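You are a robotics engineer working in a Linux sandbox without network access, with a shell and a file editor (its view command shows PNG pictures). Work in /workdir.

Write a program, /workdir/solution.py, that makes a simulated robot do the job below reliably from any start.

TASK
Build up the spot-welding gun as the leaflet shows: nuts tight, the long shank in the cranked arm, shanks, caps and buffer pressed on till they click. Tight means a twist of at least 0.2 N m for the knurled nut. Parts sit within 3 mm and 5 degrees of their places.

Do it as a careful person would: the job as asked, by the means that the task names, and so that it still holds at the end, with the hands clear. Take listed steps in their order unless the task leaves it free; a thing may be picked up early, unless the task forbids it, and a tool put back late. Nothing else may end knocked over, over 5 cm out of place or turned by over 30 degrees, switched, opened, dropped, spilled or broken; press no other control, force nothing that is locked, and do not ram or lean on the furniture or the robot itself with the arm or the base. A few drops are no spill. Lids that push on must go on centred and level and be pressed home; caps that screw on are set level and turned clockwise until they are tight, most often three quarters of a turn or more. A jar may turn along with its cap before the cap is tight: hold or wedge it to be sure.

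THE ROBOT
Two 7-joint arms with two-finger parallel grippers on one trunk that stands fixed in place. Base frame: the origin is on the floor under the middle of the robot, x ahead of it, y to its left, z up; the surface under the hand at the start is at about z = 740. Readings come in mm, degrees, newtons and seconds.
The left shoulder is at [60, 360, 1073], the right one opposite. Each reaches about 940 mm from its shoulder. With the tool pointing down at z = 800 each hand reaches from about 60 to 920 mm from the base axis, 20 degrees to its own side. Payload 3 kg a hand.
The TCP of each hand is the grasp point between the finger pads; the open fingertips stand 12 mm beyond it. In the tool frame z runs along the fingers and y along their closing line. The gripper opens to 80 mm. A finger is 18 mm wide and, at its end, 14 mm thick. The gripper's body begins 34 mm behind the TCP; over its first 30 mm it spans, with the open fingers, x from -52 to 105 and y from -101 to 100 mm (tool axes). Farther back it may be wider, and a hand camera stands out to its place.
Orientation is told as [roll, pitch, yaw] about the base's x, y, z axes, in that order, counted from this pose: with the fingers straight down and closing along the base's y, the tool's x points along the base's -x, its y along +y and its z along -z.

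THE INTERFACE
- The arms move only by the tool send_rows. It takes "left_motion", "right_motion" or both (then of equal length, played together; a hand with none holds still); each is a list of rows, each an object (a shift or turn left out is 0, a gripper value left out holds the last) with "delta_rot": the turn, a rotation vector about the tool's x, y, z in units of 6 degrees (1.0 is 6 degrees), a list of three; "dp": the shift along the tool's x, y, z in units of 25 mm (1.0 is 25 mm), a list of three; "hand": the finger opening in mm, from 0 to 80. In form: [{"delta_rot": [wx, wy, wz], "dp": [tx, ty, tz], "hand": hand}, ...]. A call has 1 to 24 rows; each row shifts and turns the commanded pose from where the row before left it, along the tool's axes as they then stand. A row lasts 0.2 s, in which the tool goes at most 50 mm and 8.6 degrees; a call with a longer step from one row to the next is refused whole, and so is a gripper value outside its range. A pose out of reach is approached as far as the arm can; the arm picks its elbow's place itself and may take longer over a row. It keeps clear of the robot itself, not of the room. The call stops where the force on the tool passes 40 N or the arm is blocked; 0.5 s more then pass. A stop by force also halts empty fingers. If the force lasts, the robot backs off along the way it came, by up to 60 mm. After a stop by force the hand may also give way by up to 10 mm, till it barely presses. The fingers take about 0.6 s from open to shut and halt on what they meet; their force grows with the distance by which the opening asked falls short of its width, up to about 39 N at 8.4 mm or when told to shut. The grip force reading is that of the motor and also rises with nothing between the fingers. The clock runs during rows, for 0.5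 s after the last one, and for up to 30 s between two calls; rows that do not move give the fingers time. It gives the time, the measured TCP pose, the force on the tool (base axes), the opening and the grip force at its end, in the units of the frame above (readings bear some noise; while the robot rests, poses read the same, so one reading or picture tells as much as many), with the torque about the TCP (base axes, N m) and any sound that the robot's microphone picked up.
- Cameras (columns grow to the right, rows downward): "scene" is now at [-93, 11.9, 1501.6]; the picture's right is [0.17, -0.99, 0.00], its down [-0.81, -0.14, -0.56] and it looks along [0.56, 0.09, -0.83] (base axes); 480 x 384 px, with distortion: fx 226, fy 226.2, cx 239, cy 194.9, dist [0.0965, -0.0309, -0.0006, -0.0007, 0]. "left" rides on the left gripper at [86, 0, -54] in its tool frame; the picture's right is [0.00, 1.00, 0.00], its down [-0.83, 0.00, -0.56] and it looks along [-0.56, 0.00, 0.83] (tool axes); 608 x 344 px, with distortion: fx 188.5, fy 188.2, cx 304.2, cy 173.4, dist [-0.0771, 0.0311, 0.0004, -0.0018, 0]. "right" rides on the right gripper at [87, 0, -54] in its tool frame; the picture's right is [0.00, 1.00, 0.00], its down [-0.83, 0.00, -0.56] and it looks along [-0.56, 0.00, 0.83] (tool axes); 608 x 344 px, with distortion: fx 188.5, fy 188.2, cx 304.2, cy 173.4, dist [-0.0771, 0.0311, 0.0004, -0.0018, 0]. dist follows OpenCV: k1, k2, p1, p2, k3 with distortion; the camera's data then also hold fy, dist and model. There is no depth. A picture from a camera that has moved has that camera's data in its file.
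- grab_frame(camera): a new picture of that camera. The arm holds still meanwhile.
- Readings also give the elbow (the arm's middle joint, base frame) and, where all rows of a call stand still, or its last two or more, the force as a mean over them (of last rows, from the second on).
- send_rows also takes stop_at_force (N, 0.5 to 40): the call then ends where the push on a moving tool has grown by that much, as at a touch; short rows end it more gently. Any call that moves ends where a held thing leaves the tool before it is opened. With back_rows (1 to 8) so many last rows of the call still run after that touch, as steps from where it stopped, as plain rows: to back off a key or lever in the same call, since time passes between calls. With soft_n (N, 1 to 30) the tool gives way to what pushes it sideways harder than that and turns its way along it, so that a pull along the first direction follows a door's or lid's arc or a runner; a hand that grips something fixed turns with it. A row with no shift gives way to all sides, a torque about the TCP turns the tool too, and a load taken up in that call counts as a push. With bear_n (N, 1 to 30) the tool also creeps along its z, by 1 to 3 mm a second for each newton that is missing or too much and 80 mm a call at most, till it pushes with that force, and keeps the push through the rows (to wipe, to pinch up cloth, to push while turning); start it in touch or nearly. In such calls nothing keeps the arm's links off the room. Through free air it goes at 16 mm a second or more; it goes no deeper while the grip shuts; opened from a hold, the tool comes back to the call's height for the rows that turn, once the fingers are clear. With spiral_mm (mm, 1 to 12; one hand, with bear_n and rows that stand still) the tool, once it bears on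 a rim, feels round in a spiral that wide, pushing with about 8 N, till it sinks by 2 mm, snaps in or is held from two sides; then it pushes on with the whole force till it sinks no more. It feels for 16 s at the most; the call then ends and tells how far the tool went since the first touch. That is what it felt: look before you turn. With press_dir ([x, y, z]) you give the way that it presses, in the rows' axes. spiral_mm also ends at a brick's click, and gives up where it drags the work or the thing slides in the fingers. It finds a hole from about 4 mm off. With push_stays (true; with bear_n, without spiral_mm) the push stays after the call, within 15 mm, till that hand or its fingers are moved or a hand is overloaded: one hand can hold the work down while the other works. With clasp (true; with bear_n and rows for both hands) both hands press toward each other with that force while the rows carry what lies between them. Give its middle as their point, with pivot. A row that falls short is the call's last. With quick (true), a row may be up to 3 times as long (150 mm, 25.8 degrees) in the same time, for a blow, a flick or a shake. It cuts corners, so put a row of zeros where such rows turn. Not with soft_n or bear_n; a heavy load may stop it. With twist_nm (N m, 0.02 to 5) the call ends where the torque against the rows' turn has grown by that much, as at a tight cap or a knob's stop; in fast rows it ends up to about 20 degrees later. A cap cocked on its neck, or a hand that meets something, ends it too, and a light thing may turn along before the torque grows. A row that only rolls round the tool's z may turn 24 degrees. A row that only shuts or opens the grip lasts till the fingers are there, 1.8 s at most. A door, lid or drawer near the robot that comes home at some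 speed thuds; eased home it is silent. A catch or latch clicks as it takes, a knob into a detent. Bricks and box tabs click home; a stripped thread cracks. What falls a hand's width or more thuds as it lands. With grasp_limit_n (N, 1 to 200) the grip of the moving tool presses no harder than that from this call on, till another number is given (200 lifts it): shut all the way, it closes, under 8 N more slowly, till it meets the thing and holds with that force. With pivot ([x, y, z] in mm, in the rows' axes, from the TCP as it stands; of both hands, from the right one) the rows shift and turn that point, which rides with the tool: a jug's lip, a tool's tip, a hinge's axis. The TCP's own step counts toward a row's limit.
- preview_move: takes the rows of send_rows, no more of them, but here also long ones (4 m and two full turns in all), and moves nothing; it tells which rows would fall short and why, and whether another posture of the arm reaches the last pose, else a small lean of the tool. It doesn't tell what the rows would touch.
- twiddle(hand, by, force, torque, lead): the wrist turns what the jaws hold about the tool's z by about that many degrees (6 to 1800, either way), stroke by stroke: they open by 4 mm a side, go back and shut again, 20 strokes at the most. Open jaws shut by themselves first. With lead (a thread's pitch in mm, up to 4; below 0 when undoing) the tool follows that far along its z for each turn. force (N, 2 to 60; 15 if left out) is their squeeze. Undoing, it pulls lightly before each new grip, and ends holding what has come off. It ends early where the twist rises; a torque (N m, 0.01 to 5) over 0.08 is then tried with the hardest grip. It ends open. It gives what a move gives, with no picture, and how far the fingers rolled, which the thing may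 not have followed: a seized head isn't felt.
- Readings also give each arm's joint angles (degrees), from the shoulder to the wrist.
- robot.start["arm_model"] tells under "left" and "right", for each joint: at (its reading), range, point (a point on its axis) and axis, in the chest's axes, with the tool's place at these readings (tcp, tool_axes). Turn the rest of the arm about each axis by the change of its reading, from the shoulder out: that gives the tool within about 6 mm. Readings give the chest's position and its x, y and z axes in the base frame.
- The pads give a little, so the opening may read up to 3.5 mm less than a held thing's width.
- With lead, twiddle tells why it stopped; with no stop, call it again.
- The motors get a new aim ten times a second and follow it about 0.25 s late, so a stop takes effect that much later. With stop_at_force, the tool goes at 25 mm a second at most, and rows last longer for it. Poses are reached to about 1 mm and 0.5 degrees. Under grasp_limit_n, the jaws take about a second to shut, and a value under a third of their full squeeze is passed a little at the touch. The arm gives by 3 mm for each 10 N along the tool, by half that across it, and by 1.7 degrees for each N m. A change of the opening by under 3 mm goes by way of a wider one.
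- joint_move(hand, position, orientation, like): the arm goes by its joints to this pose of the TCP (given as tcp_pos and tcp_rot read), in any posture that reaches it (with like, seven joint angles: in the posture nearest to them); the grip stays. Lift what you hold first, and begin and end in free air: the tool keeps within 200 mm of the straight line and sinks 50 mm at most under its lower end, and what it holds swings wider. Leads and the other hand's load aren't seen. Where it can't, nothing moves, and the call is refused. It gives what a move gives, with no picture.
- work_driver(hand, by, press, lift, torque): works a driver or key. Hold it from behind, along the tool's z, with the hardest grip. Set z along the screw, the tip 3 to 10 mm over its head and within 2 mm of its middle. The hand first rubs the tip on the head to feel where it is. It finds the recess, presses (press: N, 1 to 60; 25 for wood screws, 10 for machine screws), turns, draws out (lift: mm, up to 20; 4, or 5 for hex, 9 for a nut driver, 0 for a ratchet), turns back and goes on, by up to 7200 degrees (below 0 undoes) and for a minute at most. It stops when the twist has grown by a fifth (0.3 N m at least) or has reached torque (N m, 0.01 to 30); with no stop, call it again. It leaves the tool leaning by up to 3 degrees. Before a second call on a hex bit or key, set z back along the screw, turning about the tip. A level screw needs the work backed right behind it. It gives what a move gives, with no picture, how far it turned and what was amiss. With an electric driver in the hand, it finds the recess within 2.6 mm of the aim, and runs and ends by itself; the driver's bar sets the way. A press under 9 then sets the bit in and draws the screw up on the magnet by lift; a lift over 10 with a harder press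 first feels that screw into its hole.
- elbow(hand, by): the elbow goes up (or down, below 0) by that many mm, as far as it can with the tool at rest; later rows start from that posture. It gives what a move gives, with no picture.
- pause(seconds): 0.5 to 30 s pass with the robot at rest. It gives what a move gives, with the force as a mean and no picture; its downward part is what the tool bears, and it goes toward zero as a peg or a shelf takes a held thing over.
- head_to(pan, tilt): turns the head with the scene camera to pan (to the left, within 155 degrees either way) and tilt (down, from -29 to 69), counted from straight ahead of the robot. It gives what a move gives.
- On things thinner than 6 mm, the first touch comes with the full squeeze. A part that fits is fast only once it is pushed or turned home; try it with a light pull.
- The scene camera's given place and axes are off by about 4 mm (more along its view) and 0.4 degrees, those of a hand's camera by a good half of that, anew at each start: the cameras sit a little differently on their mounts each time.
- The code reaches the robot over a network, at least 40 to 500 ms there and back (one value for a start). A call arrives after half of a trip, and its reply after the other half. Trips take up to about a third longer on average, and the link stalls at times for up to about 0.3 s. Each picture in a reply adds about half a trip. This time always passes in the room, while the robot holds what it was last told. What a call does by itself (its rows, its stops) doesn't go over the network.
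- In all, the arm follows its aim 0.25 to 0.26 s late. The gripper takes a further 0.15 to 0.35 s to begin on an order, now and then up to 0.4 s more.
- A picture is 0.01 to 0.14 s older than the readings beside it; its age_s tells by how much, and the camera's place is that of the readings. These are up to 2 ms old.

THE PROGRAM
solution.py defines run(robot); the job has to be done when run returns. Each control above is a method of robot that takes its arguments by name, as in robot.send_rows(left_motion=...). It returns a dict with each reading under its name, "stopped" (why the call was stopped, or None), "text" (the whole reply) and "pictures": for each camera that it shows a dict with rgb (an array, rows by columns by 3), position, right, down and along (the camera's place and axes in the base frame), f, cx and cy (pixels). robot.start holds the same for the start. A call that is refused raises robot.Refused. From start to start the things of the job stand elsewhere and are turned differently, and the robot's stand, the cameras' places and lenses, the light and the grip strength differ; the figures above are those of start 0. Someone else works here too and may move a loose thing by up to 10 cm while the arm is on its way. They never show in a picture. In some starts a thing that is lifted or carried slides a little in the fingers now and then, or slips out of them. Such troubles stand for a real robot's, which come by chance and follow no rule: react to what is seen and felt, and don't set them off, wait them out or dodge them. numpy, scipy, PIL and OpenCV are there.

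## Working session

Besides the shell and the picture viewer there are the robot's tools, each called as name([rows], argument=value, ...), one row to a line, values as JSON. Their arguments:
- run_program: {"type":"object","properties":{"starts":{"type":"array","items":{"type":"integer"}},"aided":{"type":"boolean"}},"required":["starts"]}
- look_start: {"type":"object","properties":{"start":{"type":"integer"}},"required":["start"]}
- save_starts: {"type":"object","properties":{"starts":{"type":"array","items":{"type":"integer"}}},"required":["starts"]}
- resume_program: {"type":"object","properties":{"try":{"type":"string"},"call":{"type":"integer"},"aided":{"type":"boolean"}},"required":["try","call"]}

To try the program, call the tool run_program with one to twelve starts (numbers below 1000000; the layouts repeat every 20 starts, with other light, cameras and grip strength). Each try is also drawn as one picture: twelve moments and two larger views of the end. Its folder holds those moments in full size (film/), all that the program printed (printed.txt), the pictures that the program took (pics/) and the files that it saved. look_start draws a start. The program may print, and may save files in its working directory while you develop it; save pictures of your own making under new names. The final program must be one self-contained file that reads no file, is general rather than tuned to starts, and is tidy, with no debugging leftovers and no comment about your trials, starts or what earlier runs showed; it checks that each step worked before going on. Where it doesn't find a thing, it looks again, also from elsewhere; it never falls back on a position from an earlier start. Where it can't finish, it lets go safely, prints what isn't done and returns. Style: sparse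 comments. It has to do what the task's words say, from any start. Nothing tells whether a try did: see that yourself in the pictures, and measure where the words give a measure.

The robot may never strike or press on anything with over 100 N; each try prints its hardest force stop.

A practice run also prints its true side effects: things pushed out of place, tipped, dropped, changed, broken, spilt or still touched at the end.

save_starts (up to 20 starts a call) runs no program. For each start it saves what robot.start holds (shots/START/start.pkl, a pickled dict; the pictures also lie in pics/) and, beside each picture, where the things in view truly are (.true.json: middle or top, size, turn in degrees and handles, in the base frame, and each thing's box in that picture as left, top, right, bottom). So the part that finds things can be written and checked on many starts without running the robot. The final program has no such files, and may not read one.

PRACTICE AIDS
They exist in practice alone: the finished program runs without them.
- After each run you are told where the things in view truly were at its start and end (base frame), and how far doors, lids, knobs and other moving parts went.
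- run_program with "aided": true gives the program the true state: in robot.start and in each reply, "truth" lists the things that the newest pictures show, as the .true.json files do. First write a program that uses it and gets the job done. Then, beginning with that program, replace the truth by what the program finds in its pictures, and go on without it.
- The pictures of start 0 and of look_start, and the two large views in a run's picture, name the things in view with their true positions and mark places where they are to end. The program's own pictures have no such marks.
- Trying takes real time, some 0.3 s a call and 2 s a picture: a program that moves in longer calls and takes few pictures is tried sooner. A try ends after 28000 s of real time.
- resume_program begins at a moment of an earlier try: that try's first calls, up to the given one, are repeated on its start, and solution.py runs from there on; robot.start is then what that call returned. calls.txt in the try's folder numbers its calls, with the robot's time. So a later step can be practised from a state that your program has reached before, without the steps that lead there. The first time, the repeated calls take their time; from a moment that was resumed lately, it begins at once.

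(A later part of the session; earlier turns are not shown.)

run_program(starts=[88,89,90,91,92,93,94,95,96,97,98,99], aided=true)

```text
start 88: the program ran to its end; ended at 2004 s after 1272 calls; force stops 0; side effects: none; picture: runs/021_start88/film.png
truly, at the start (base frame, mm): straight copper arm middle [401.0, 304.0, 750.0], turned -89.0 degrees; black clamp plate middle [669.0, 623.0, 745.0], turned -73.0 degrees; thrust washer middle [654.0, -77.0, 757.0], turned -97.0 degrees; cranked moving arm middle [471.0, 569.0, 760.0], turned -107.0 degrees; large pivot bush middle [647.0, 2.0, 751.0], turned 140.0 degrees; spacer sleeve middle [787.0, -98.0, 755.0], turned -18.0 degrees; green side plate middle [475.0, 233.0, 745.0], turned -90.0 degrees; small link bush middle [550.0, -208.0, 755.0], turned 97.0 degrees; link pin middle [633.0, -136.0, 767.0], turned -120.0 degrees; braided copper shunt middle [654.0, 463.0, 747.0], turned -31.0 degrees; knurled nut middle [482.0, 137.0, 747.0], turned 177.0 degrees; knurled nut middle [442.0, -45.0, 747.0], turned -64.0 degrees; knurled nut middle [433.0, -138.0, 747.0], turned 6.0 degrees; knurled nut middle [389.0, -159.0, 747.0], turned -82.0 degrees; knurled nut middle [401.0, -266.0, 747.0], turned 177.0 degrees; rubber buffer middle [827.0, -58.0, 749.0], turned -145.0 degrees
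truly, at the end (base frame, mm): straight copper arm middle [546.0, 270.0, 785.0], turned -90.0 degrees; black clamp plate middle [546.0, 196.0, 800.0], turned -90.0 degrees; cranked moving arm middle [674.0, 273.0, 795.0], turned -90.0 degrees; spacer sleeve middle [646.0, 126.0, 785.0], turned 7.0 degrees; green side plate middle [646.0, 159.0, 805.0], turned -90.0 degrees; small link bush middle [708.0, 183.0, 793.0], turned 101.0 degrees; link pin middle [708.0, 183.0, 793.0], turned -78.0 degrees; braided copper shunt middle [635.0, 200.0, 802.0], turned -90.0 degrees; knurled nut middle [546.0, 196.0, 812.0], turned 102.0 degrees; knurled nut middle [646.0, 190.0, 818.0], turned -27.0 degrees; knurled nut middle [646.0, 126.0, 818.0], turned 9.0 degrees; knurled nut middle [592.0, 152.0, 807.0], turned -113.0 degrees; knurled nut middle [678.0, 250.0, 807.0], turned -160.0 degrees; rubber buffer middle [713.0, 234.0, 784.0], turned 140.0 degrees; short electrode shank middle [562.0, 365.0, 785.0], turned 90.0 degrees; domed electrode cap middle [583.0, 365.0, 785.0], turned 90.0 degrees

start 89: the program ran to its end; ended at 2488 s after 1588 calls; force stops 0; side effects: none; picture: runs/021_start89/film.png
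truly, at the start (base frame, mm): straight copper arm middle [323.0, 161.0, 750.0], turned -85.0 degrees; black clamp plate middle [548.0, 312.0, 745.0], turned -59.0 degrees; thrust washer middle [580.0, -133.0, 757.0], turned -85.0 degrees; cranked moving arm middle [349.0, 406.0, 760.0], turned 81.0 degrees; large pivot bush middle [360.0, -317.0, 752.0], turned 8.0 degrees; spacer sleeve middle [544.0, -298.0, 763.0], turned -143.0 degrees; green side plate middle [387.0, 95.0, 745.0], turned -88.0 degrees; small link bush middle [584.0, -250.0, 756.0], turned 88.0 degrees; link pin middle [304.0, -152.0, 759.0], turned 21.0 degrees; braided copper shunt middle [528.0, 475.0, 747.0], turned -129.0 degrees; knurled nut middle [461.0, 281.0, 747.0], turned -81.0 degrees; knurled nut middle [316.0, -79.0, 747.0], turned 51.0 degrees; knurled nut middle [363.0, 5.0, 747.0], turned 12.0 degrees; knurled nut middle [666.0, -164.0, 747.0], turned -30.0 degrees; knurled nut middle [660.0, -356.0, 747.0], turned -158.0 degrees; rubber buffer middle [495.0, -377.0, 749.0], turned 172.0 degrees
truly, at the end (base frame, mm): straight copper arm middle [445.0, 170.0, 785.0], turned -90.0 degrees; black clamp plate middle [446.0, 96.0, 800.0], turned -90.0 degrees; cranked moving arm middle [574.0, 174.0, 795.0], turned -90.0 degrees; spacer sleeve middle [546.0, 26.0, 785.0], turned -78.0 degrees; green side plate middle [546.0, 58.0, 805.0], turned -90.0 degrees; small link bush middle [608.0, 83.0, 793.0], turned 33.0 degrees; link pin middle [608.0, 83.0, 793.0], turned 57.0 degrees; braided copper shunt middle [535.0, 101.0, 802.0], turned -90.0 degrees; knurled nut middle [446.0, 96.0, 812.0], turned -173.0 degrees; knurled nut middle [492.0, 52.0, 807.0], turned 20.0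 degrees; knurled nut middle [546.0, 90.0, 818.0], turned 5.0 degrees; knurled nut middle [546.0, 26.0, 818.0], turned 19.0 degrees; knurled nut middle [578.0, 151.0, 807.0], turned -176.0 degrees; rubber buffer middle [613.0, 134.0, 784.0], turned -146.0 degrees; short electrode shank middle [460.0, 265.0, 785.0], turned 90.0 degrees; domed electrode cap middle [482.0, 266.0, 785.0], turned 90.0 degrees

start 90: the program ran to its end; ended at 2624 s after 1412 calls; force stops 0; side effects: none; picture: runs/021_start90/film.png
truly, at the start (base frame, mm): straight copper arm middle [428.0, 391.0, 750.0], turned -79.0 degrees; black clamp plate middle [428.0, 186.0, 745.0], turned 100.0 degrees; thrust washer middle [677.0, -10.0, 757.0], turned -90.0 degrees; cranked moving arm middle [515.0, 678.0, 760.0], turned -109.0 degrees; large pivot bush middle [740.0, -124.0, 752.0], turned 125.0 degrees; spacer sleeve middle [506.0, 72.0, 755.0], turned -172.0 degrees; green side plate middle [493.0, 162.0, 745.0], turned 107.0 degrees; small link bush middle [739.0, 41.0, 747.0], turned -176.0 degrees; link pin middle [449.0, -87.0, 759.0], turned -11.0 degrees; braided copper shunt middle [688.0, 441.0, 747.0], turned -172.0 degrees; knurled nut middle [561.0, 419.0, 747.0], turned -19.0 degrees; knurled nut middle [466.0, -220.0, 747.0], turned 104.0 degrees; knurled nut middle [550.0, 51.0, 747.0], turned -118.0 degrees; knurled nut middle [459.0, 76.0, 747.0], turned -117.0 degrees; knurled nut middle [410.0, 12.0, 747.0], turned -79.0 degrees; rubber buffer middle [398.0, -109.0, 749.0], turned -118.0 degrees
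truly, at the end (base frame, mm): straight copper arm middle [546.0, 320.0, 785.0], turned -90.0 degrees; black clamp plate middle [546.0, 246.0, 800.0], turned 90.0 degrees; cranked moving arm middle [674.0, 323.0, 795.0], turned -90.0 degrees; spacer sleeve middle [646.0, 176.0, 785.0], turned -23.0 degrees; green side plate middle [646.0, 208.0, 805.0], turned 90.0 degrees; small link bush middle [708.0, 232.0, 793.0], turned -73.0 degrees; link pin middle [708.0, 232.0, 793.0], turned 34.0 degrees; braided copper shunt middle [636.0, 250.0, 802.0], turned -90.0 degrees; knurled nut middle [546.0, 246.0, 812.0], turned -149.0 degrees; knurled nut middle [592.0, 202.0, 807.0], turned 73.0 degrees; knurled nut middle [678.0, 300.0, 807.0], turned -48.0 degrees; knurled nut middle [646.0, 240.0, 818.0], turned -118.0 degrees; knurled nut middle [646.0, 176.0, 818.0], turned -45.0 degrees; rubber buffer middle [713.0, 284.0, 784.0], turned 28.0 degrees; short electrode shank middle [562.0, 415.0, 785.0], turned 90.0 degrees; domed electrode cap middle [583.0, 415.0, 785.0], turned 90.0 degrees

start 91: the program ran to its end; ended at 2016 s after 1249 calls; force stops 1, the hardest at 40 N; side effects: none; picture: runs/021_start91/film.png
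truly, at the start (base frame, mm): straight copper arm middle [263.0, 243.0, 750.0], turned -91.0 degrees; black clamp plate middle [311.0, 254.0, 745.0], turned 85.0 degrees; thrust washer middle [509.0, -115.0, 757.0], turned -91.0 degrees; cranked moving arm middle [286.0, 478.0, 760.0], turned -87.0 degrees; large pivot bush middle [348.0, -29.0, 752.0], turned 173.0 degrees; spacer sleeve middle [468.0, -223.0, 763.0], turned -19.0 degrees; green side plate middle [298.0, 38.0, 745.0], turned -11.0 degrees; small link bush middle [523.0, -312.0, 747.0], turned -23.0 degrees; link pin middle [547.0, -55.0, 759.0], turned -147.0 degrees; braided copper shunt middle [463.0, 459.0, 747.0], turned 106.0 degrees; knurled nut middle [313.0, -187.0, 747.0], turned -97.0 degrees; knurled nut middle [246.0, -87.0, 747.0], turned -91.0 degrees; knurled nut middle [280.0, -29.0, 747.0], turned -98.0 degrees; knurled nut middle [383.0, -323.0, 747.0], turned 121.0 degrees; knurled nut middle [275.0, -131.0, 747.0], turned 176.0 degrees; rubber buffer middle [568.0, -348.0, 749.0], turned -102.0 degrees
truly, at the end (base frame, mm): straight copper arm middle [396.0, 220.0, 785.0], turned -90.0 degrees; black clamp plate middle [396.0, 146.0, 800.0], turned 90.0 degrees; cranked moving arm middle [524.0, 223.0, 795.0], turned -90.0 degrees; spacer sleeve middle [496.0, 76.0, 785.0], turned -6.0 degrees; green side plate middle [496.0, 108.0, 805.0], turned -90.0 degrees; small link bush middle [557.0, 132.0, 793.0], turned -40.0 degrees; link pin middle [558.0, 132.0, 793.0], turned -101.0 degrees; braided copper shunt middle [485.0, 150.0, 802.0], turned -90.0 degrees; knurled nut middle [442.0, 102.0, 807.0], turned -178.0 degrees; knurled nut middle [496.0, 140.0, 818.0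], turned -60.0 degrees; knurled nut middle [396.0, 146.0, 812.0], turned -152.0 degrees; knurled nut middle [528.0, 200.0, 807.0], turned 163.0 degrees; knurled nut middle [496.0, 76.0, 818.0], turned -147.0 degrees; rubber buffer middle [563.0, 184.0, 784.0], turned -59.0 degrees; domed electrode cap middle [433.0, 315.0, 785.0], turned 90.0 degrees; long electrode shank middle [511.0, 315.0, 785.0], turned 90.0 degrees

start 92: the program ran to its end; ended at 1885 s after 1159 calls; force stops 0; side effects: none; picture: runs/021_start92/film.png
truly, at the start (base frame, mm): straight copper arm middle [412.0, 138.0, 750.0], turned -97.0 degrees; black clamp plate middle [619.0, 340.0, 745.0], turned -162.0 degrees; thrust washer middle [627.0, -110.0, 757.0], turned -90.0 degrees; cranked moving arm middle [454.0, 498.0, 760.0], turned -104.0 degrees; large pivot bush middle [569.0, -341.0, 752.0], turned -64.0 degrees; spacer sleeve middle [419.0, -47.0, 755.0], turned 126.0 degrees; green side plate middle [458.0, 314.0, 745.0], turned 36.0 degrees; small link bush middle [441.0, -333.0, 747.0], turned 105.0 degrees; link pin middle [460.0, -389.0, 759.0], turned 40.0 degrees; braided copper shunt middle [659.0, 494.0, 747.0], turned 8.0 degrees; knurled nut middle [371.0, 293.0, 747.0], turned 18.0 degrees; knurled nut middle [727.0, -47.0, 747.0], turned 32.0 degrees; knurled nut middle [390.0, -127.0, 747.0], turned -179.0 degrees; knurled nut middle [345.0, -205.0, 747.0], turned -35.0 degrees; knurled nut middle [428.0, -223.0, 747.0], turned 66.0 degrees; rubber buffer middle [572.0, -65.0, 749.0], turned -39.0 degrees
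truly, at the end (base frame, mm): straight copper arm middle [495.0, 220.0, 785.0], turned -90.0 degrees; black clamp plate middle [496.0, 146.0, 800.0], turned 90.0 degrees; cranked moving arm middle [623.0, 223.0, 795.0], turned -90.0 degrees; spacer sleeve middle [596.0, 76.0, 785.0], turned 126.0 degrees; green side plate middle [596.0, 108.0, 805.0], turned -90.0 degrees; small link bush middle [658.0, 132.0, 793.0], turned 172.0 degrees; link pin middle [658.0, 132.0, 793.0], turned 78.0 degrees; braided copper shunt middle [585.0, 150.0, 802.0], turned -90.0 degrees; knurled nut middle [496.0, 146.0, 812.0], turned 7.0 degrees; knurled nut middle [596.0, 140.0, 818.0], turned 81.0 degrees; knurled nut middle [596.0, 76.0, 818.0], turned -147.0 degrees; knurled nut middle [627.0, 200.0, 807.0], turned -8.0 degrees; knurled nut middle [542.0, 102.0, 807.0], turned 105.0 degrees; rubber buffer middle [663.0, 184.0, 784.0], turned 38.0 degrees; short electrode shank middle [510.0, 315.0, 785.0], turned -90.0 degrees; domed electrode cap middle [532.0, 315.0, 785.0], turned 90.0 degrees

start 93: the program ran to its end; ended at 2334 s after 1486 calls; force stops 0; side effects: none; picture: runs/021_start93/film.png
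truly, at the start (base frame, mm): straight copper arm middle [426.0, 187.0, 750.0], turned -89.0 degrees; black clamp plate middle [526.0, 272.0, 745.0], turned -118.0 degrees; thrust washer middle [677.0, -160.0, 757.0], turned -90.0 degrees; cranked moving arm middle [538.0, 429.0, 760.0], turned -91.0 degrees; large pivot bush middle [758.0, -300.0, 752.0], turned -93.0 degrees; spacer sleeve middle [459.0, -394.0, 755.0], turned 89.0 degrees; green side plate middle [481.0, 79.0, 745.0], turned -90.0 degrees; small link bush middle [461.0, -116.0, 747.0], turned -83.0 degrees; link pin middle [724.0, -385.0, 759.0], turned -146.0 degrees; braided copper shunt middle [690.0, 338.0, 747.0], turned -156.0 degrees; knurled nut middle [476.0, -71.0, 747.0], turned -125.0 degrees; knurled nut middle [403.0, 4.0, 747.0], turned -154.0 degrees; knurled nut middle [466.0, -232.0, 747.0], turned 171.0 degrees; knurled nut middle [557.0, -391.0, 747.0], turned 67.0 degrees; knurled nut middle [458.0, -181.0, 747.0], turned 174.0 degrees; rubber buffer middle [775.0, -106.0, 749.0], turned 179.0 degrees
truly, at the end (base frame, mm): straight copper arm middle [545.0, 170.0, 785.0], turned -89.0 degrees; black clamp plate middle [546.0, 96.0, 800.0], turned -90.0 degrees; cranked moving arm middle [674.0, 174.0, 795.0], turned -90.0 degrees; spacer sleeve middle [646.0, 26.0, 785.0], turned 119.0 degrees; green side plate middle [646.0, 58.0, 805.0], turned -90.0 degrees; small link bush middle [708.0, 83.0, 793.0], turned -41.0 degrees; link pin middle [708.0, 83.0, 793.0], turned -123.0 degrees; braided copper shunt middle [635.0, 101.0, 802.0], turned -91.0 degrees; knurled nut middle [646.0, 90.0, 818.0], turned -119.0 degrees; knurled nut middle [546.0, 96.0, 812.0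], turned -154.0 degrees; knurled nut middle [592.0, 52.0, 807.0], turned -130.0 degrees; knurled nut middle [678.0, 151.0, 807.0], turned 49.0 degrees; knurled nut middle [646.0, 26.0, 818.0], turned -127.0 degrees; rubber buffer middle [713.0, 134.0, 784.0], turned -168.0 degrees; short electrode shank middle [560.0, 265.0, 785.0], turned 91.0 degrees; domed electrode cap middle [582.0, 266.0, 785.0], turned 91.0 degrees

start 94: the program ran to its end; ended at 2321 s after 1182 calls; force stops 0; side effects: none; picture: runs/021_start94/film.png
truly, at the start (base frame, mm): straight copper arm middle [258.0, 267.0, 750.0], turned -88.0 degrees; black clamp plate middle [407.0, 431.0, 745.0], turned -135.0 degrees; thrust washer middle [527.0, -60.0, 757.0], turned -90.0 degrees; cranked moving arm middle [309.0, 668.0, 760.0], turned -101.0 degrees; large pivot bush middle [600.0, -261.0, 752.0], turned 75.0 degrees; spacer sleeve middle [274.0, -117.0, 755.0], turned 179.0 degrees; green side plate middle [329.0, 96.0, 745.0], turned 58.0 degrees; small link bush middle [324.0, -115.0, 747.0], turned -130.0 degrees; link pin middle [412.0, 9.0, 759.0], turned 42.0 degrees; braided copper shunt middle [626.0, 569.0, 747.0], turned 167.0 degrees; knurled nut middle [333.0, 207.0, 747.0], turned 162.0 degrees; knurled nut middle [281.0, -4.0, 747.0], turned -5.0 degrees; knurled nut middle [330.0, 3.0, 747.0], turned 176.0 degrees; knurled nut middle [291.0, -275.0, 747.0], turned 29.0 degrees; knurled nut middle [344.0, -310.0, 747.0], turned 42.0 degrees; rubber buffer middle [260.0, -172.0, 749.0], turned 90.0 degrees
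truly, at the end (base frame, mm): straight copper arm middle [397.0, 270.0, 785.0], turned -90.0 degrees; black clamp plate middle [396.0, 196.0, 800.0], turned 90.0 degrees; cranked moving arm middle [527.0, 273.0, 795.0], turned -92.0 degrees; large pivot bush middle [496.0, 190.0, 788.0], turned 110.0 degrees; spacer sleeve middle [496.0, 126.0, 785.0], turned -142.0 degrees; green side plate middle [496.0, 158.0, 805.0], turned 90.0 degrees; small link bush middle [558.0, 181.0, 793.0], turned -84.0 degrees; link pin middle [558.0, 181.0, 794.0], turned 117.0 degrees; braided copper shunt middle [486.0, 200.0, 802.0], turned -91.0 degrees; knurled nut middle [530.0, 249.0, 807.0], turned 144.0 degrees; knurled nut middle [496.0, 190.0, 818.0], turned -21.0 degrees; knurled nut middle [396.0, 196.0, 812.0], turned 157.0 degrees; knurled nut middle [496.0, 126.0, 818.0], turned 81.0 degrees; knurled nut middle [442.0, 152.0, 807.0], turned 13.0 degrees; rubber buffer middle [563.0, 234.0, 784.0], turned 150.0 degrees; short electrode shank middle [413.0, 365.0, 785.0], turned 90.0 degrees
Stopped: the hands cannot get at the cap. Not fitted: cap.

start 95: the program ran to its end; ended at 1733 s after 1157 calls; force stops 0; side effects: none; picture: runs/021_start95/film.png
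truly, at the start (base frame, mm): straight copper arm middle [367.0, 121.0, 750.0], turned -105.0 degrees; black clamp plate middle [497.0, 287.0, 745.0], turned 63.0 degrees; thrust washer middle [577.0, -210.0, 757.0], turned -90.0 degrees; cranked moving arm middle [351.0, 428.0, 760.0], turned -94.0 degrees; large pivot bush middle [572.0, -152.0, 752.0], turned -90.0 degrees; spacer sleeve middle [332.0, -349.0, 755.0], turned 9.0 degrees; green side plate middle [588.0, 261.0, 745.0], turned 127.0 degrees; small link bush middle [729.0, -191.0, 747.0], turned 121.0 degrees; link pin middle [371.0, -172.0, 759.0], turned 154.0 degrees; braided copper shunt middle [608.0, 481.0, 747.0], turned 65.0 degrees; knurled nut middle [363.0, -77.0, 747.0], turned -52.0 degrees; knurled nut middle [275.0, -119.0, 747.0], turned 54.0 degrees; knurled nut middle [338.0, -436.0, 747.0], turned -107.0 degrees; knurled nut middle [287.0, 12.0, 747.0], turned -149.0 degrees; knurled nut middle [368.0, -276.0, 747.0], turned -50.0 degrees; rubber buffer middle [705.0, -395.0, 749.0], turned -135.0 degrees
truly, at the end (base frame, mm): straight copper arm middle [446.0, 120.0, 785.0], turned -90.0 degrees; black clamp plate middle [446.0, 46.0, 800.0], turned 90.0 degrees; cranked moving arm middle [576.0, 123.0, 795.0], turned -91.0 degrees; large pivot bush middle [546.0, 40.0, 788.0], turned -35.0 degrees; spacer sleeve middle [546.0, -24.0, 785.0], turned 38.0 degrees; green side plate middle [546.0, 8.0, 805.0], turned 90.0 degrees; small link bush middle [608.0, 32.0, 793.0], turned 150.0 degrees; link pin middle [608.0, 32.0, 793.0], turned -146.0 degrees; braided copper shunt middle [537.0, 50.0, 802.0], turned -91.0 degrees; knurled nut middle [446.0, 46.0, 812.0],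 turned -37.0 degrees; knurled nut middle [659.0, 59.0, 747.0], turned -89.0 degrees; knurled nut middle [492.0, 2.0, 807.0], turned -49.0 degrees; knurled nut middle [546.0, 40.0, 818.0], turned -158.0 degrees; knurled nut middle [546.0, -24.0, 818.0], turned -30.0 degrees; rubber buffer middle [613.0, 84.0, 784.0], turned -90.0 degrees; short electrode shank middle [447.0, -204.0, 756.0], turned 90.0 degrees
Stopped: the hands cannot get at the nut. Not fitted: nut, short shank, long shank, cap, cap.

start 96: the program ran to its end; ended at 1827 s after 1222 calls; force stops 0; side effects: none; picture: runs/021_start96/film.png
truly, at the start (base frame, mm): straight copper arm middle [353.0, 210.0, 750.0], turned -93.0 degrees; black clamp plate middle [704.0, 446.0, 745.0], turned 61.0 degrees; thrust washer middle [636.0, -163.0, 757.0], turned -91.0 degrees; cranked moving arm middle [420.0, 429.0, 760.0], turned 24.0 degrees; large pivot bush middle [343.0, -109.0, 752.0], turned -164.0 degrees; spacer sleeve middle [703.0, -96.0, 755.0], turned 136.0 degrees; green side plate middle [423.0, 149.0, 745.0], turned -104.0 degrees; small link bush middle [415.0, 55.0, 747.0], turned 17.0 degrees; link pin middle [407.0, 0.0, 759.0], turned -34.0 degrees; braided copper shunt middle [632.0, 300.0, 747.0], turned -150.0 degrees; knurled nut middle [557.0, -101.0, 747.0], turned 89.0 degrees; knurled nut middle [349.0, -22.0, 747.0], turned 133.0 degrees; knurled nut middle [418.0, -322.0, 747.0], turned -93.0 degrees; knurled nut middle [378.0, -238.0, 747.0], turned -107.0 degrees; knurled nut middle [736.0, -241.0, 747.0], turned 13.0 degrees; rubber buffer middle [721.0, -313.0, 749.0], turned -158.0 degrees
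truly, at the end (base frame, mm): straight copper arm middle [496.0, 170.0, 785.0], turned -90.0 degrees; black clamp plate middle [496.0, 96.0, 800.0], turned 90.0 degrees; cranked moving arm middle [624.0, 172.0, 795.0], turned -91.0 degrees; spacer sleeve middle [596.0, 26.0, 785.0], turned -173.0 degrees; green side plate middle [596.0, 58.0, 805.0], turned -90.0 degrees; small link bush middle [658.0, 81.0, 793.0], turned -4.0 degrees; link pin middle [658.0, 82.0, 793.0], turned -11.0 degrees; braided copper shunt middle [585.0, 100.0, 802.0], turned -90.0 degrees; knurled nut middle [628.0, 149.0, 807.0], turned 161.0 degrees; knurled nut middle [496.0, 96.0, 812.0], turned 127.0 degrees; knurled nut middle [542.0, 52.0, 807.0], turned -37.0 degrees; knurled nut middle [596.0, 26.0, 818.0], turned -69.0 degrees; knurled nut middle [596.0, 90.0, 818.0], turned 13.0 degrees; rubber buffer middle [663.0, 134.0, 784.0], turned -113.0 degrees; short electrode shank middle [511.0, 265.0, 785.0], turned 90.0 degrees; domed electrode cap middle [534.0, 265.0, 785.0], turned 90.0 degrees

start 97: the program ran to its end; ended at 1951 s after 1244 calls; force stops 0; side effects: none; picture: runs/021_start97/film.png
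truly, at the start (base frame, mm): straight copper arm middle [317.0, 240.0, 750.0], turned -82.0 degrees; black clamp plate middle [626.0, 361.0, 745.0], turned -69.0 degrees; thrust washer middle [589.0, -112.0, 757.0], turned -89.0 degrees; cranked moving arm middle [339.0, 499.0, 760.0], turned -35.0 degrees; large pivot bush middle [381.0, -161.0, 752.0], turned 113.0 degrees; spacer sleeve middle [311.0, -168.0, 755.0], turned -21.0 degrees; green side plate middle [532.0, 365.0, 745.0], turned -118.0 degrees; small link bush middle [331.0, -4.0, 747.0], turned 28.0 degrees; link pin middle [617.0, -358.0, 759.0], turned -148.0 degrees; braided copper shunt middle [576.0, 511.0, 747.0], turned -140.0 degrees; knurled nut middle [357.0, -77.0, 747.0], turned 154.0 degrees; knurled nut middle [352.0, 40.0, 747.0], turned -95.0 degrees; knurled nut middle [519.0, -50.0, 747.0], turned 56.0 degrees; knurled nut middle [666.0, 62.0, 747.0], turned 5.0 degrees; knurled nut middle [406.0, -314.0, 747.0], turned -160.0 degrees; rubber buffer middle [542.0, -208.0, 757.0], turned -116.0 degrees
truly, at the end (base frame, mm): straight copper arm middle [446.0, 220.0, 785.0], turned -90.0 degrees; black clamp plate middle [446.0, 146.0, 800.0], turned -90.0 degrees; cranked moving arm middle [574.0, 223.0, 795.0], turned -90.0 degrees; spacer sleeve middle [546.0, 76.0, 785.0], turned 6.0 degrees; green side plate middle [546.0, 108.0, 805.0], turned 90.0 degrees; small link bush middle [608.0, 132.0, 793.0], turned 29.0 degrees; link pin middle [608.0, 132.0, 793.0], turned -101.0 degrees; braided copper shunt middle [536.0, 150.0, 802.0], turned -90.0 degrees; knurled nut middle [546.0, 140.0, 818.0], turned 160.0 degrees; knurled nut middle [446.0, 146.0, 812.0], turned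 162.0 degrees; knurled nut middle [578.0, 200.0, 807.0], turned 127.0 degrees; knurled nut middle [546.0, 76.0, 818.0], turned -28.0 degrees; knurled nut middle [492.0, 102.0, 807.0], turned -126.0 degrees; rubber buffer middle [613.0, 184.0, 784.0], turned -86.0 degrees; short electrode shank middle [462.0, 315.0, 785.0], turned 90.0 degrees; domed electrode cap middle [484.0, 315.0, 785.0], turned 90.0 degrees

start 98: the program ran to its end; ended at 2363 s after 1388 calls; force stops 0; side effects: none; picture: runs/021_start98/film.png
truly, at the start (base frame, mm): straight copper arm middle [372.0, 230.0, 750.0], turned -90.0 degrees; black clamp plate middle [620.0, 397.0, 745.0], turned -63.0 degrees; thrust washer middle [627.0, -110.0, 757.0], turned -90.0 degrees; cranked moving arm middle [401.0, 498.0, 760.0], turned -101.0 degrees; large pivot bush middle [437.0, -258.0, 752.0], turned 106.0 degrees; spacer sleeve middle [377.0, 6.0, 755.0], turned 169.0 degrees; green side plate middle [421.0, 171.0, 745.0], turned -96.0 degrees; small link bush middle [679.0, -309.0, 747.0], turned 54.0 degrees; link pin middle [520.0, -304.0, 759.0], turned 9.0 degrees; braided copper shunt middle [644.0, 648.0, 747.0], turned 60.0 degrees; knurled nut middle [359.0, -75.0, 747.0], turned -160.0 degrees; knurled nut middle [726.0, -32.0, 747.0], turned 129.0 degrees; knurled nut middle [375.0, 70.0, 747.0], turned -38.0 degrees; knurled nut middle [464.0, 73.0, 748.0], turned 12.0 degrees; knurled nut middle [384.0, -273.0, 747.0], turned -91.0 degrees; rubber buffer middle [668.0, -201.0, 749.0], turned -92.0 degrees
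truly, at the end (base frame, mm): straight copper arm middle [496.0, 220.0, 785.0], turned -90.0 degrees; black clamp plate middle [496.0, 146.0, 800.0], turned -90.0 degrees; cranked moving arm middle [624.0, 223.0, 795.0], turned -90.0 degrees; spacer sleeve middle [596.0, 76.0, 785.0], turned 171.0 degrees; green side plate middle [596.0, 108.0, 805.0], turned -90.0 degrees; small link bush middle [658.0, 132.0, 793.0], turned 102.0 degrees; link pin middle [658.0, 132.0, 793.0], turned 57.0 degrees; braided copper shunt middle [586.0, 150.0, 802.0], turned -90.0 degrees; knurled nut middle [596.0, 140.0, 818.0], turned -108.0 degrees; knurled nut middle [542.0, 102.0, 807.0], turned -171.0 degrees; knurled nut middle [496.0, 146.0, 812.0], turned -39.0 degrees; knurled nut middle [627.0, 200.0, 807.0], turned 159.0 degrees; knurled nut middle [596.0, 76.0, 818.0], turned -56.0 degrees; rubber buffer middle [663.0, 184.0, 784.0], turned -85.0 degrees; short electrode shank middle [511.0, 315.0, 785.0], turned 90.0 degrees; domed electrode cap middle [533.0, 315.0, 785.0], turned 90.0 degrees

start 99: the program ran to its end; ended at 2173 s after 1309 calls; force stops 1, the hardest at 40 N; side effects: none; picture: runs/021_start99/film.png
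truly, at the start (base frame, mm): straight copper arm middle [410.0, 194.0, 750.0], turned -88.0 degrees; black clamp plate middle [529.0, 284.0, 745.0], turned -2.0 degrees; thrust washer middle [678.0, -154.0, 757.0], turned -98.0 degrees; cranked moving arm middle [451.0, 466.0, 760.0], turned -109.0 degrees; large pivot bush middle [420.0, -341.0, 752.0], turned -176.0 degrees; spacer sleeve middle [746.0, -113.0, 755.0], turned -157.0 degrees; green side plate middle [474.0, 102.0, 745.0], turned -97.0 degrees; small link bush middle [617.0, -291.0, 755.0], turned 59.0 degrees; link pin middle [543.0, -375.0, 759.0], turned -30.0 degrees; braided copper shunt middle [676.0, 398.0, 747.0], turned 78.0 degrees; knurled nut middle [462.0, 213.0, 747.0], turned -32.0 degrees; knurled nut middle [465.0, -98.0, 747.0], turned 40.0 degrees; knurled nut middle [470.0, -48.0, 747.0], turned 101.0 degrees; knurled nut middle [595.0, -399.0, 747.0], turned -89.0 degrees; knurled nut middle [464.0, -252.0, 747.0], turned -132.0 degrees; rubber buffer middle [707.0, -349.0, 749.0], turned -178.0 degrees
truly, at the end (base frame, mm): straight copper arm middle [546.0, 170.0, 785.0], turned -90.0 degrees; black clamp plate middle [546.0, 96.0, 800.0], turned -90.0 degrees; cranked moving arm middle [674.0, 173.0, 795.0], turned -90.0 degrees; spacer sleeve middle [646.0, 26.0, 785.0], turned -112.0 degrees; green side plate middle [646.0, 58.0, 805.0], turned -90.0 degrees; small link bush middle [708.0, 82.0, 793.0], turned 102.0 degrees; link pin middle [708.0, 82.0, 793.0], turned 34.0 degrees; braided copper shunt middle [635.0, 101.0, 802.0], turned -90.0 degrees; knurled nut middle [546.0, 96.0, 812.0], turned -91.0 degrees; knurled nut middle [646.0, 26.0, 818.0],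 turned 40.0 degrees; knurled nut middle [646.0, 90.0, 818.0], turned 123.0 degrees; knurled nut middle [678.0, 150.0, 807.0], turned -76.0 degrees; knurled nut middle [592.0, 52.0, 807.0], turned -91.0 degrees; rubber buffer middle [713.0, 134.0, 784.0], turned -163.0 degrees; short electrode shank middle [561.0, 265.0, 785.0], turned 90.0 degrees; domed electrode cap middle [583.0, 265.0, 785.0], turned 90.0 degrees
```

```bash
cd /workdir; python lg.py 021_start94 | tail -n 22 | cut -c1-230; python lg.py 021_start95 | tail -n 16 | cut -c1-230; for s in 91 99; do grep -B2 -A1 "its limit" runs/021_start$s/log.txt | cut -c1-220; done
```

```text
 !seen [76, 77, 78] h0.7 q0.75  <T[-0.2 1.3 0.8] t0>
STEP 16 short shank t1816.3 pic93
 choose 8.9 relay R2/0 y89 short shank [397.6 -54.7 756.2] t89 1s
 !set_down
 !search short shank [300.3 100.4 748.6]
 !review 3 last p98 forgot [] found ['short shank [309.9 104.9 748.0] t86'] missing []
STEP 18 cap t2030.7 pic106
 !pinch failed 4:60.8 ^1.2 6:48.1 ['pop', 'snap']
 !search cap [434.7 363.4 775.0]
 !review 3 last p113 forgot [] found ['cap [427.0 361.9 747.9] t89'] missing []
 !not fast ['pop', 'snap']
 choose inf None None 1s
 !reseat short shank 4:15.9 15:15.2 ['pop', 'snap', 'snap', 'pop', 'snap']
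STEP 19 cap t2286.4 pic117
 choose inf None None 1s
 !search cap [427.0 361.9 747.9]
 !review 3 last p120 forgot [] found ['cap [426.6 361.9 749.2] t95'] missing []
 choose inf None None 1s
 !search cap [426.6 361.9 749.2]
 !review 3 last p123 forgot [] found ['cap [427.3 361.0 748.0] t89'] missing []
 choose inf None None 1s
END calls 1182 pics 123 sim 2320.9 real 3095 cpu 47 MB 272
 !search nut [349.5 100.2 750.0]
 !review 3 last p111 forgot [] found ['nut [347.8 99.4 747.3] t0 <T[3.2 1.6 2.7] t49>'] missing []
 !push failed calls 7 at [-0.4 -0.0 11.9] drop 0 misses  [] pitch 0
 !search nut [579.6 99.4 775.0]
 !review 3 last p117 forgot [] found ['nut [617.9 57.9 771.6] t49 <T[1.1 0.1 -1.6] t49>'] missing []
 choose 36.4 drag right [29.5 5.5] True nut [617.9 57.9 771.6] t49 <T[1.1 0.1 -1.6] t49> 3s
 !search nut [646.6 63.7 771.6]
 !review 3 last p121 forgot [] found ['nut [658.7 58.4 747.3] t180 <T[0.3 0.6 -0.3] t180>'] missing []
 choose inf None None 2s
 !search nut [658.7 58.4 747.3]
 !review 3 last p124 forgot [] found ['nut [658.7 58.6 747.5] t180 <T[0.3 0.4 -0.5] t180>'] missing []
 choose inf None None 2s
 !search nut [658.7 58.6 747.5]
 !review 3 last p127 forgot [] found ['nut [658.5 58.7 747.5] t180 <T[0.5 0.3 -0.5] t180>'] missing []
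 choose inf None None 2s
END calls 1157 pics 127 sim 1733.1 real 2373 cpu 53 MB 272
    [217] l 1  t369.0 [395.1 146.2 822.7] r[0.0 0.0 62.7] F[0.7 -0.1 0.0] M[-0.03 0.02 -0.01] gap 34.0 gf 0.1 q[-5 10 34 156 -18 17 108] 
    [218] l 2  t370.5 [395.7 146.1 822.6] r[-0.1 0.0 62.9] F[3.2 1.4 2.5] M[0.04 0.03 0.08] gap 24.6 gf 17.9 q[-5 10 34 156 -18 17 108] 
    [219] l 13 {'twist_nm': 0.15} t373.9 [395.3 145.3 822.5] r[0.0 -0.3 -121.2] F[0.9 -1.7 0.2] M[0.08 0.01 0.09] gap 24.8 gf 18.6 q[-42 24 65 152 -52 27 -52] {'stopped': 'stopped in row 10 (left hand): the force on the 
    [220] l 1  t375.1 [395.3 145.2 822.5] r[0.0 -0.2 -121.2] F[-0.3 0.3 0.2] M[-0.01 0.04 0.02] gap 33.8 gf 0.2 q[-42 24 65 152 -52 27 -52] 
    . at [-0.2 0.1 4.3] F [2.1 0.7 2.9] 
  push calls 13 at [-0.2 0.1 4.3] drop 3 misses  [] pitch 10
    [468] r 2  t753.2 [705.0 79.7 808.1] r[0.3 -10.3 29.6] F[0.7 0.2 -0.5] M[0.04 -0.03 -0.01] gap 28.6 gf 0.1 q[26 57 11 73 -14 41 12] {'stopped': 'stopped in row 1 (right hand): the force on the tool passed its limit a
    [469] r 3  t754.5 [705.8 79.7 843.4] r[0.2 -10.3 29.6] F[-0.4 0.1 0.4] M[-0.02 0.0 0.03] gap 30.4 gf 0.0 q[26 54 11 74 -14 43 12] 
```

```bash
cd /workdir && sed -n 180,525p src/e_plan.py
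```

```text
def fingertip_drop(tool, width):
    """How far the lowest corner of the fingers lies below the middle of their ends."""
    return 9 * abs(tool[2, 0]) + (width / 2 + 18) * abs(tool[2, 1])


class Grip:
    """One way to take a part: the tool's pose, the opening on the way in, and the part's pose in the tool."""

    laying_costs = {}

    def __init__(self, arm, part, pose, hold, tool, ground):
        self.arm, self.part, self.pose, self.hold, self.tool, self.ground = arm, part, pose, hold, tool, ground
        point, _, self.width, past, cost = hold
        self.cost, self.opening, self.quality = np.inf, None, None
        aside, _, ahead = (apply(pose, point) - tool[:3, 3]) @ tool[:3, :3]
        pitch, roll = np.degrees(np.arcsin(tool[2, :2]))
        lowest = tool[2, 3] + 12 * tool[2, 2] - fingertip_drop(tool, self.width)
        least_past = 2 - 5 * abs(tool[2, 0]) if part.lying else -1
        if abs(aside) < 5 and least_past < 12 - ahead < past + 0.01 and lowest > ground + 0.69 and abs(roll) < 35:
            skew = min(angle_between(tool[:3, 2], -pose[:3, 2]) / 3, 4) if part.name in HEAVY else 0
            self.cost = (cost + skew + (pitch / 28) ** 2 + 0.3 * (pitch < -1) + abs(roll) / 8 + (aside / 4) ** 2
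                         + (past - 12 + ahead) / 4 + effort(arm, tool))
            if self.cost < np.inf:
                self.cost += arm.awkwardness(tool)

    def held(self):
        return inv(self.tool) @ (self.pose if self.hold[1] is not None else spun_to(self.pose, self.tool[:3, 1]))

    @property
    def key(self):
        return self.arm.name, (self.held * (20, 20, 20, 0.5)).round().astype(int).tobytes()

    @property
    def laying_cost(self):
        key = self.part.name, self.width, self.key[1]
        if key not in self.laying_costs:
            self.laying_costs[key] = least((np.inf,), *set_downs(self.part.name, self.width, self.held))[0]
        return self.laying_costs[key]

    def varied(self, v):
        point = apply(self.pose, self.hold[0])
        tool = turned_about(self.tool, point, self.tool[:3, 1], 4 * v[0]) @ shift(2 * v[1], 0, v[2])
        if self.hold[1] is None:
            tool = turned_about(tool, point, self.pose[:3, 2], 4 * v[3])
        return Grip(self.arm, self.part, self.pose, self.hold, tool, self.ground)


def grip_poses(part, pose, point, closing):
    """The tool's poses with its fingers on either side of the point."""
    if closing is None:
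        level = spun_to(pose, np.cross(Z, pose[:3, 2] + 1e-3 * X))
        spins = [half + s for half in (0, 180) for s in (0, 6, -6, 11, -11, 17, -17)] if part.lying else range(0, 360, 15)
        lines = [level[:3, :3] @ across(90 + spin) for spin in spins]
    else:
        lines = [side * pose[:3, :3] @ closing for side in (1, -1)]
    return [tool_pose(point, heading(line) - 90, pitch, np.degrees(np.arcsin(line[2])))
            for line in lines if abs(line[2]) < 0.57 for pitch in PITCHES]


def grips(bench, arms, part):
    return grips_in_reach(bench, arms, part) if bench.headroom(part) > -2.5 else []


def grips_in_reach(bench, arms, part):
    """The handiest come first."""
    poses, ground, found = [part.pose], bench.ground(part), []
    if part.name == 'sleeve' and part.lying:
        poses.append(turned_about(part.pose, part.centre, Z, 180))
    for pose, hold in itertools.product(poses, HOLDS[part.name]):
        point, closing, width, past, _ = hold
        for tool in grip_poses(part, pose, apply(pose, point), closing):
            depth = min(past, (tool[2, 3] - ground - 0.7 - fingertip_drop(tool, width)) / -tool[2, 2])
            found += [Grip(arm, part, pose, hold, tool @ shift(0, 0, depth - 12), ground) for arm in arms]
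    return sorted((g for g in found if g.cost < np.inf), key=lambda g: g.cost)


def hand_room(around, tool, gap, needed=1):
    """The hand's clearance at the pose and on its way down to it."""
    room = 25
    for height in (0, 12, 26, 45):
        if room >= needed:
            room = min(room, around.clearance(hand_bulk(round(gap)), shift(0, 0, height) @ tool))
    return room


def room_cost(around, floor, tool, width, slack, give=0):
    """The cost of the hand's nearness to other things, and the widest safe opening."""
    best = np.inf, width + slack[-1]
    if hand_bulk(None).lowest(tool) > floor + 3:
        for extra in slack:
            cost = crowding(hand_room(around, tool, width + extra, 1 - give) + give) + (slack[0] - extra) / 6
            best = min(best, (cost, width + extra))
            if cost < 0.5:
                break
    return best


def fouls_part(grip):
    hand = hand_bulk(round(grip.width + 2) if grip.part.name in ROUND else None)
    return hand.clearance(part_bulk(grip.part.name), grip.held) < 0.3


def grip_room(around, grip):
    if fouls_part(grip):
        return np.inf
    cost, grip.opening = room_cost(around, grip.ground, grip.tool, grip.width, (14, 9, 5))
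    return cost if cost < np.inf and around.clearance(hand_bulk(round(grip.width)), grip.tool) > 0 else np.inf


def surroundings(bench, part):
    return bench.obstacles(part.centre, 260, part, bench.ground(part) + 1)


def with_eased(bench, part, options):
    """The grips, and with them the most promising ones shifted and leaned into what room there is."""
    around, starts = surroundings(bench, part), []

    def tightness(grip):
        if grip.cost == np.inf or hand_bulk(None).lowest(grip.tool) < grip.ground + 3 or fouls_part(grip):
            return np.inf
        return grip.cost + 2 * crowding(hand_room(around, grip.tool, grip.width + 6, -4), -np.inf)

    for _, grip in cheapest((tightness(g), g) for g in options):
        if len(starts) < 10 and all(g.arm is not grip.arm or apart(g.tool, grip.tool) > 35 for g in starts):
            starts.append(grip)
    return sorted(options + [climb(tightness, g, Grip.varied, 120)[1] for g in starts], key=lambda g: g.cost)


def free_grips(bench, part, options):
    """The grips that have room, with their costs."""
    around = surroundings(bench, part)
    for grip in options:
        cost = grip.cost + grip_room(around, grip)
        if cost < np.inf:
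            yield cost, grip


def best_way_in(grip, target, around, give=0):
    """The cost of bringing the held part to its place, the part's pose there, and how far over it to let go."""
    name, held, options, best = grip.part.name, grip.held, [], (np.inf, None, 0)
    for spin in range(0, 360, 15) if name in ROUND else (0, 180) if name in TWO_WAY else (0,):
        tool = target @ turn(Z, spin) @ inv(held)
        lean = angle_between(tool[:3, 2], -Z)
        if lean < 70 and abs(tool[2, 1]) < 0.55:
            slant = (lean / 40) ** 2 + max(lean - 46, 0) / 3 + 6 * abs(tool[2, 1])
            options.append((effort(grip.arm, tool) + slant + grip.arm.awkwardness(tool), tool))
    for (cost, tool), drop in itertools.product(cheapest(options), DROPS.get(name, (0,))):
        if cost + drop / 8 < best[0]:
            cost += drop / 8 + room_cost(around, BENCH_LEVEL, shift(0, 0, drop + 2) @ tool, grip.width, (7,), give)[0] / 2
            if cost < best[0]:
                best = cost, tool @ held, drop
    return best


def plan_direct(bench, part, options, target, bound=np.inf):
    """The cost of the best grip that both lifts the part and brings it to the target, and that grip."""
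    here, there = surroundings(bench, part), bench.obstacles(target[:3, 3], 330, part)
    ways, best = {}, (bound, None)
    for grip in options:
        if grip.cost >= best[0]:
            break
        if grip.key not in ways:
            ways[grip.key] = best_way_in(grip, target, there)[0]
        if grip.cost + ways[grip.key] < best[0]:
            best = least(best, (grip.cost + ways[grip.key] + grip_room(here, grip), grip))
    return best if best[1] else (np.inf, None)


LEANS = np.array([tool_pose((0, 0, 0), 0, pitch, roll) for pitch in range(-60, 61, 2) for roll in range(-24, 25, 6)])


def set_downs(name, width, held):
    """How the held part can be set on the bench: the cost, its pose when let go, and the pose it comes to rest in."""
    shape, poses, options = SHAPES[name], LEANS @ held, []
    up = poses[:, 2, :3]
    rests = [(0, 0), (0, 180)] if name in TWO_WAY | {'washer', 'sleeve'} else [(0, RESTS.get(name, (0,))[0])]
    for rank, rest in rests + list(enumerate(RESTS.get(name, ())))[1:]:
        leeway = LEEWAYS.get((name, rest), 18 if name in ROUND - {'washer'} and not rest % 180 else 32)
        side = unit(up * (1, 1, 0) if name in ROUND else up * Y)
        wanted = np.sin(np.radians(rest)) * side + np.cos(np.radians(rest)) * Z
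        off = np.degrees(np.arccos(np.clip((up * wanted).sum(1), -1, 1)))
        costs = 9 * rank ** 2 + (off / 12) ** 2 + 2 * (1 + LEANS[:, 2, 2]) + 3 * abs(LEANS[:, 2, 1])
        for k in sorted(np.flatnonzero(off <= leeway), key=costs.__getitem__):
            if options and costs[k] > options[0][0]:
                break
            T = on_bench(shape, shift(-apply(poses[k], shape.centre)) @ poses[k])
            body, fingers = (hand_bulk(gap).lowest(T @ inv(held)) - BENCH_LEVEL for gap in (None, round(width + 8)))
            lift = 0 if body > 3.5 and fingers > 0.3 else max(6 - body, 3 - fingers)
            # A small part that is to fall on its side anyway may be let go from a little higher.
            if lift <= (14 if name in ROUND and rest % 180 else 0):
                fallen = turned_about(T, apply(T, shape.centre), unit(np.cross(T[:3, :3] @ wanted[k], Z)), off[k])
                cost = costs[k] + crowding(body + lift) / 2 + lift / 2
                options = cheapest(options + [(cost, shift(0, 0, lift) @ T, on_bench(shape, fallen))], 1)
    return options


def free_spots(bench, arms, part, near):
    P = level_grid(200, 900, -600, 800, BENCH_LEVEL + 4, 25).reshape(-1, 3)
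    room = np.min([shape.distance(apply(inv(T), P)) for shape, T in bench.things(part) + [(GUN_SPACE, bench.gun)]]
                  + [-bench.outline.distance(P)], 0)
    need = min(part.shape.radius, 50) + 22
    options = [(sum(min(effort(arm, tool_pose(p)), 4) for arm in arms) + norm(p - near) / 250 + 4 * need / r, p)
               for p, r in zip(P, room) if r > need]
    spots = []
    for _, p in cheapest(options):
        if all(norm(p - q) > 45 for q in spots):
            spots.append(p)
    return [p * (1, 1, 0) for p in spots]


def best_set_down(bench, arms, grip, held, target, onward):
    """A free spot for the held part: the cost, its pose when let go and at rest. onward() rates the pose at rest."""
    part, options = grip.part, []
    around = bench.obstacles(target[:3, 3], 2000, part)
    for cost, T, rest in set_downs(part.name, grip.width, held):
        for rank, spot in enumerate(free_spots(bench, arms, part, target[:3, 3])):
            placings = [at(*spot, yaw) for yaw in range(0, 360, 30)]
            placings = cheapest((effort(grip.arm, S @ T @ inv(held)) + grip.arm.awkwardness(S @ T @ inv(held)), S) for S in placings)
            roomy = [(c, S) for c, S in placings if bench.margin(part, S @ T) > 18 and around.clearance(part_bulk(part.name), S @ T) > 15
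                     and around.clearance(hand_bulk(round(grip.width + 14)), S @ T @ inv(held)) > 8]
            for c, S in roomy[:1] if part.name in ROUND and rest[2, 2] > 0.9 else roomy[::3]:
                with bench.supposing(part, S @ rest):
                    options.append((cost + c + rank / 10 + onward(), S @ T, S @ rest))
            if len(cheapest(options)) >= 4 or len(options) > 24:
                break
    return least((np.inf, None, None), *options)


def anywhere(bench, arms, grip):
    """A pose for the held part on a free spot, with the hand upright."""
    tools = [tool_pose(spot, yaw) for spot in free_spots(bench, arms, grip.part, grip.arm.pose[:3, 3])[:5] for yaw in range(0, 360, 30)]
    around = bench.obstacles(tools[0][:3, 3], 2000, grip.part)
    poses = [on_bench(grip.part.shape, tool @ grip.held) for tool in tools]
    return min(poses, key=lambda T: effort(grip.arm, T @ inv(grip.held)) + max(0, 12 - bench.margin(grip.part, T))
               + max(0, 12 - around.clearance(part_bulk(grip.part.name), T))
               + max(0, 8 - around.clearance(hand_bulk(round(grip.width + 14)), T @ inv(grip.held))))


def grip_cost(bench, arms, part):
    return min([cost for cost, _ in itertools.islice(free_grips(bench, part, grips(bench, arms, part)), 6)] + [np.inf])


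def onward_cost(bench, arms, part, target):
    """What it takes to go on from where the part lies; a round one may have to be turned over first."""
    options = grips(bench, arms, part)
    cost = plan_direct(bench, part, options, target, 20)[0]
    if part.name in ROUND - ELECTRODE and part.pose[2, 2] < 0.8:
        around, cost = surroundings(bench, part), min(cost, 32)
        for grip in options:
            if 8 + grip.cost < cost and 8 + grip.cost + grip.laying_cost < cost:
                cost = min(cost, 8 + grip.cost + grip.laying_cost + grip_room(around, grip))
    return cost


def plan_relay(bench, arms, part, options, target):
    """The cost of the best grip for setting the part down the right way up and in easier reach, and that grip."""
    for _, cost, grip in cheapest([(cost + grip.laying_cost, cost, grip) for cost, grip in free_grips(bench, part, options)], 3):
        cost += best_set_down(bench, arms, grip, grip.held, target, lambda: onward_cost(bench, arms, part, target))[0]
        if cost < np.inf:
            return cost, grip
    return np.inf, None


def presses_on(part):
    """The costs and poses of a shut hand that presses on top of the part."""
    P = apply(part.pose, part.shape.points)
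    top = P[P[:, 2] > P[:, 2].max() - 0.5].mean(0)
    points = [top] if part.name in ROUND else [apply(part.pose, hold[0]) for hold in HOLDS[part.name][-5:]]
    for (rank, point), yaw, pitch in itertools.product(enumerate(points), range(0, 360, 15), (0, 12, -12, 22, -22, 32)):
        tool = tool_pose((*point[:2], top[2] + 6), yaw, pitch) @ shift(0, 0, -12)
        for _ in range(3):
            tool = shift(0, 0, -hand_bulk(0).clearance(part_bulk(part.name), inv(tool) @ part.pose)) @ tool
        yield (pitch / 20) ** 2 + rank / 2, tool


def pushes_on(part, way):
    """The costs and poses of a shut hand that stands behind a small part to push it that way."""
    P = apply(part.pose, part.shape.points) - part.centre
    for yaw, pitch, height in itertools.product(range(0, 360, 15), (0, 15, -15), (-0.6, 0, 0.5) if part.name in ROUND else ()):
        tool = tool_pose(part.centre + height * P[:, 2].max() * Z, way + yaw, pitch) @ shift(0, 0, -12)
        fingers = np.array([(x, y, z) for x in (-9, 9) for y in (-15, 15) for z in (4, 12)]) @ tool[:3, :3].T + 12 * -tool[:3, 2]
        back = (fingers @ across(way)).max() - (P @ across(way)).min() + 2.5
        if tool[2, 3] + 12 * tool[2, 2] - fingertip_drop(tool, 0) > part.floor + 1.5:
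            yield 2 + (wrap(yaw, 90) / 25) ** 2 + (pitch / 20) ** 2 + 3 * max(height, 0), shift(-back * across(way)) @ tool


def slides(bench, part, way, around):
    """How far the part can slide that way, and the shift to where it comes to rest, which may be on a lower level."""
    bulk, drop = part_bulk(part.name), 0
    start = min(around(0).clearance(bulk, part.pose), 0.5)
    for length in range(5, 181, 5):
        move = shift(length * across(way) - drop * Z)
        if around(drop).clearance(bulk, move @ part.pose) < start - 1.2 or bench.margin(part, move @ part.pose) < 15:
            return
        if length in (15, 30, 45, 60, 90, 120, 150, 180):
            under = [level for level in bench.levels_under(apply(move, part.centre), part) if level < part.floor + 3]
            fall = round(max(part.floor - max(under + [BENCH_LEVEL]), 0))
            if fall < 3 or around(fall).clearance(bulk, shift(length * across(way) - fall * Z) @ part.pose) > 0:
                yield length, fall * (fall >= 3)
                if fall >= 3 and part.name in ROUND:
                    return


def plan_drag(bench, arms, part):
    """For a part that lies too tight for the fingers: the cost, arm, tool pose and shift to slide it out by a fingertip,
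    and whether that presses on its top."""
    around = functools.cache(lambda fall: bench.obstacles(part.centre, 420, part, part.floor - fall + 1))
    samples = []
    for grip in grips_in_reach(bench, arms, part):
        if len(samples) < 40 and all(apart(grip.tool, other.tool) > 35 for other in samples) and not fouls_part(grip):
            samples.append(grip)

    def tightness(move, fall):
        best = 22 - min(around(fall).clearance(part_bulk(part.name), move @ part.pose), 25) / 3
        for grip in samples:
            cost = grip.cost + min(min(effort(arm, move @ grip.tool) for arm in arms), 30) - effort(grip.arm, grip.tool)
            if cost < best:
                best = min(best, cost + 1.5 * crowding(hand_room(around(fall), move @ grip.tool, grip.width + 9, -4), -np.inf))
        return best

    def usable(options):
        options = [(cost + effort(arm, tool) + arm.awkwardness(tool), arm, tool) for cost, tool in options for arm in arms]
        return cheapest((cost + room_cost(around(0), part.floor, tool, 0, (2,))[0] / 2, arm, tool) for cost, arm, tool in cheapest(options))

    on_top, now, ends = usable(presses_on(part)), tightness(np.eye(4), 0), []
    for way in heading(part.pose[:3, 2]) * part.lying + np.arange(0, 360, 22.5):
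        for length, fall in slides(bench, part, way, around):
            cost = tightness(shift(length * across(way) - fall * Z), fall)
            if cost < now - 0.5:
                ends.append((cost + length / 50 + fall / 10, way, length))
    behind, best = functools.cache(lambda way: usable(pushes_on(part, way))), (np.inf,)
    for cost, way, length in cheapest(ends):
        if cost >= best[0]:
            break
        rolling = 8 * part.lying * abs(across(way + 90) @ part.pose[:3, 2]) + 2 * part.lying
        options = [(c + rolling, arm, tool, True) for c, arm, tool in on_top] + [(*o, False) for o in behind(way)]
        for extra, arm, tool, pressing in cheapest(options):
            if cost + extra >= best[0]:
                break
            path = [shift(s * across(way)) @ tool for s in np.arange(length + 3, 0, -7)]
            if arm.strain(path[0]) < 1 and all(around(0).clearance(hand_bulk(2), T) > 1.2 for T in path):
                best = cost + extra, arm, tool, (length + 2.5 * (not pressing)) * across(way), pressing
    return best
```

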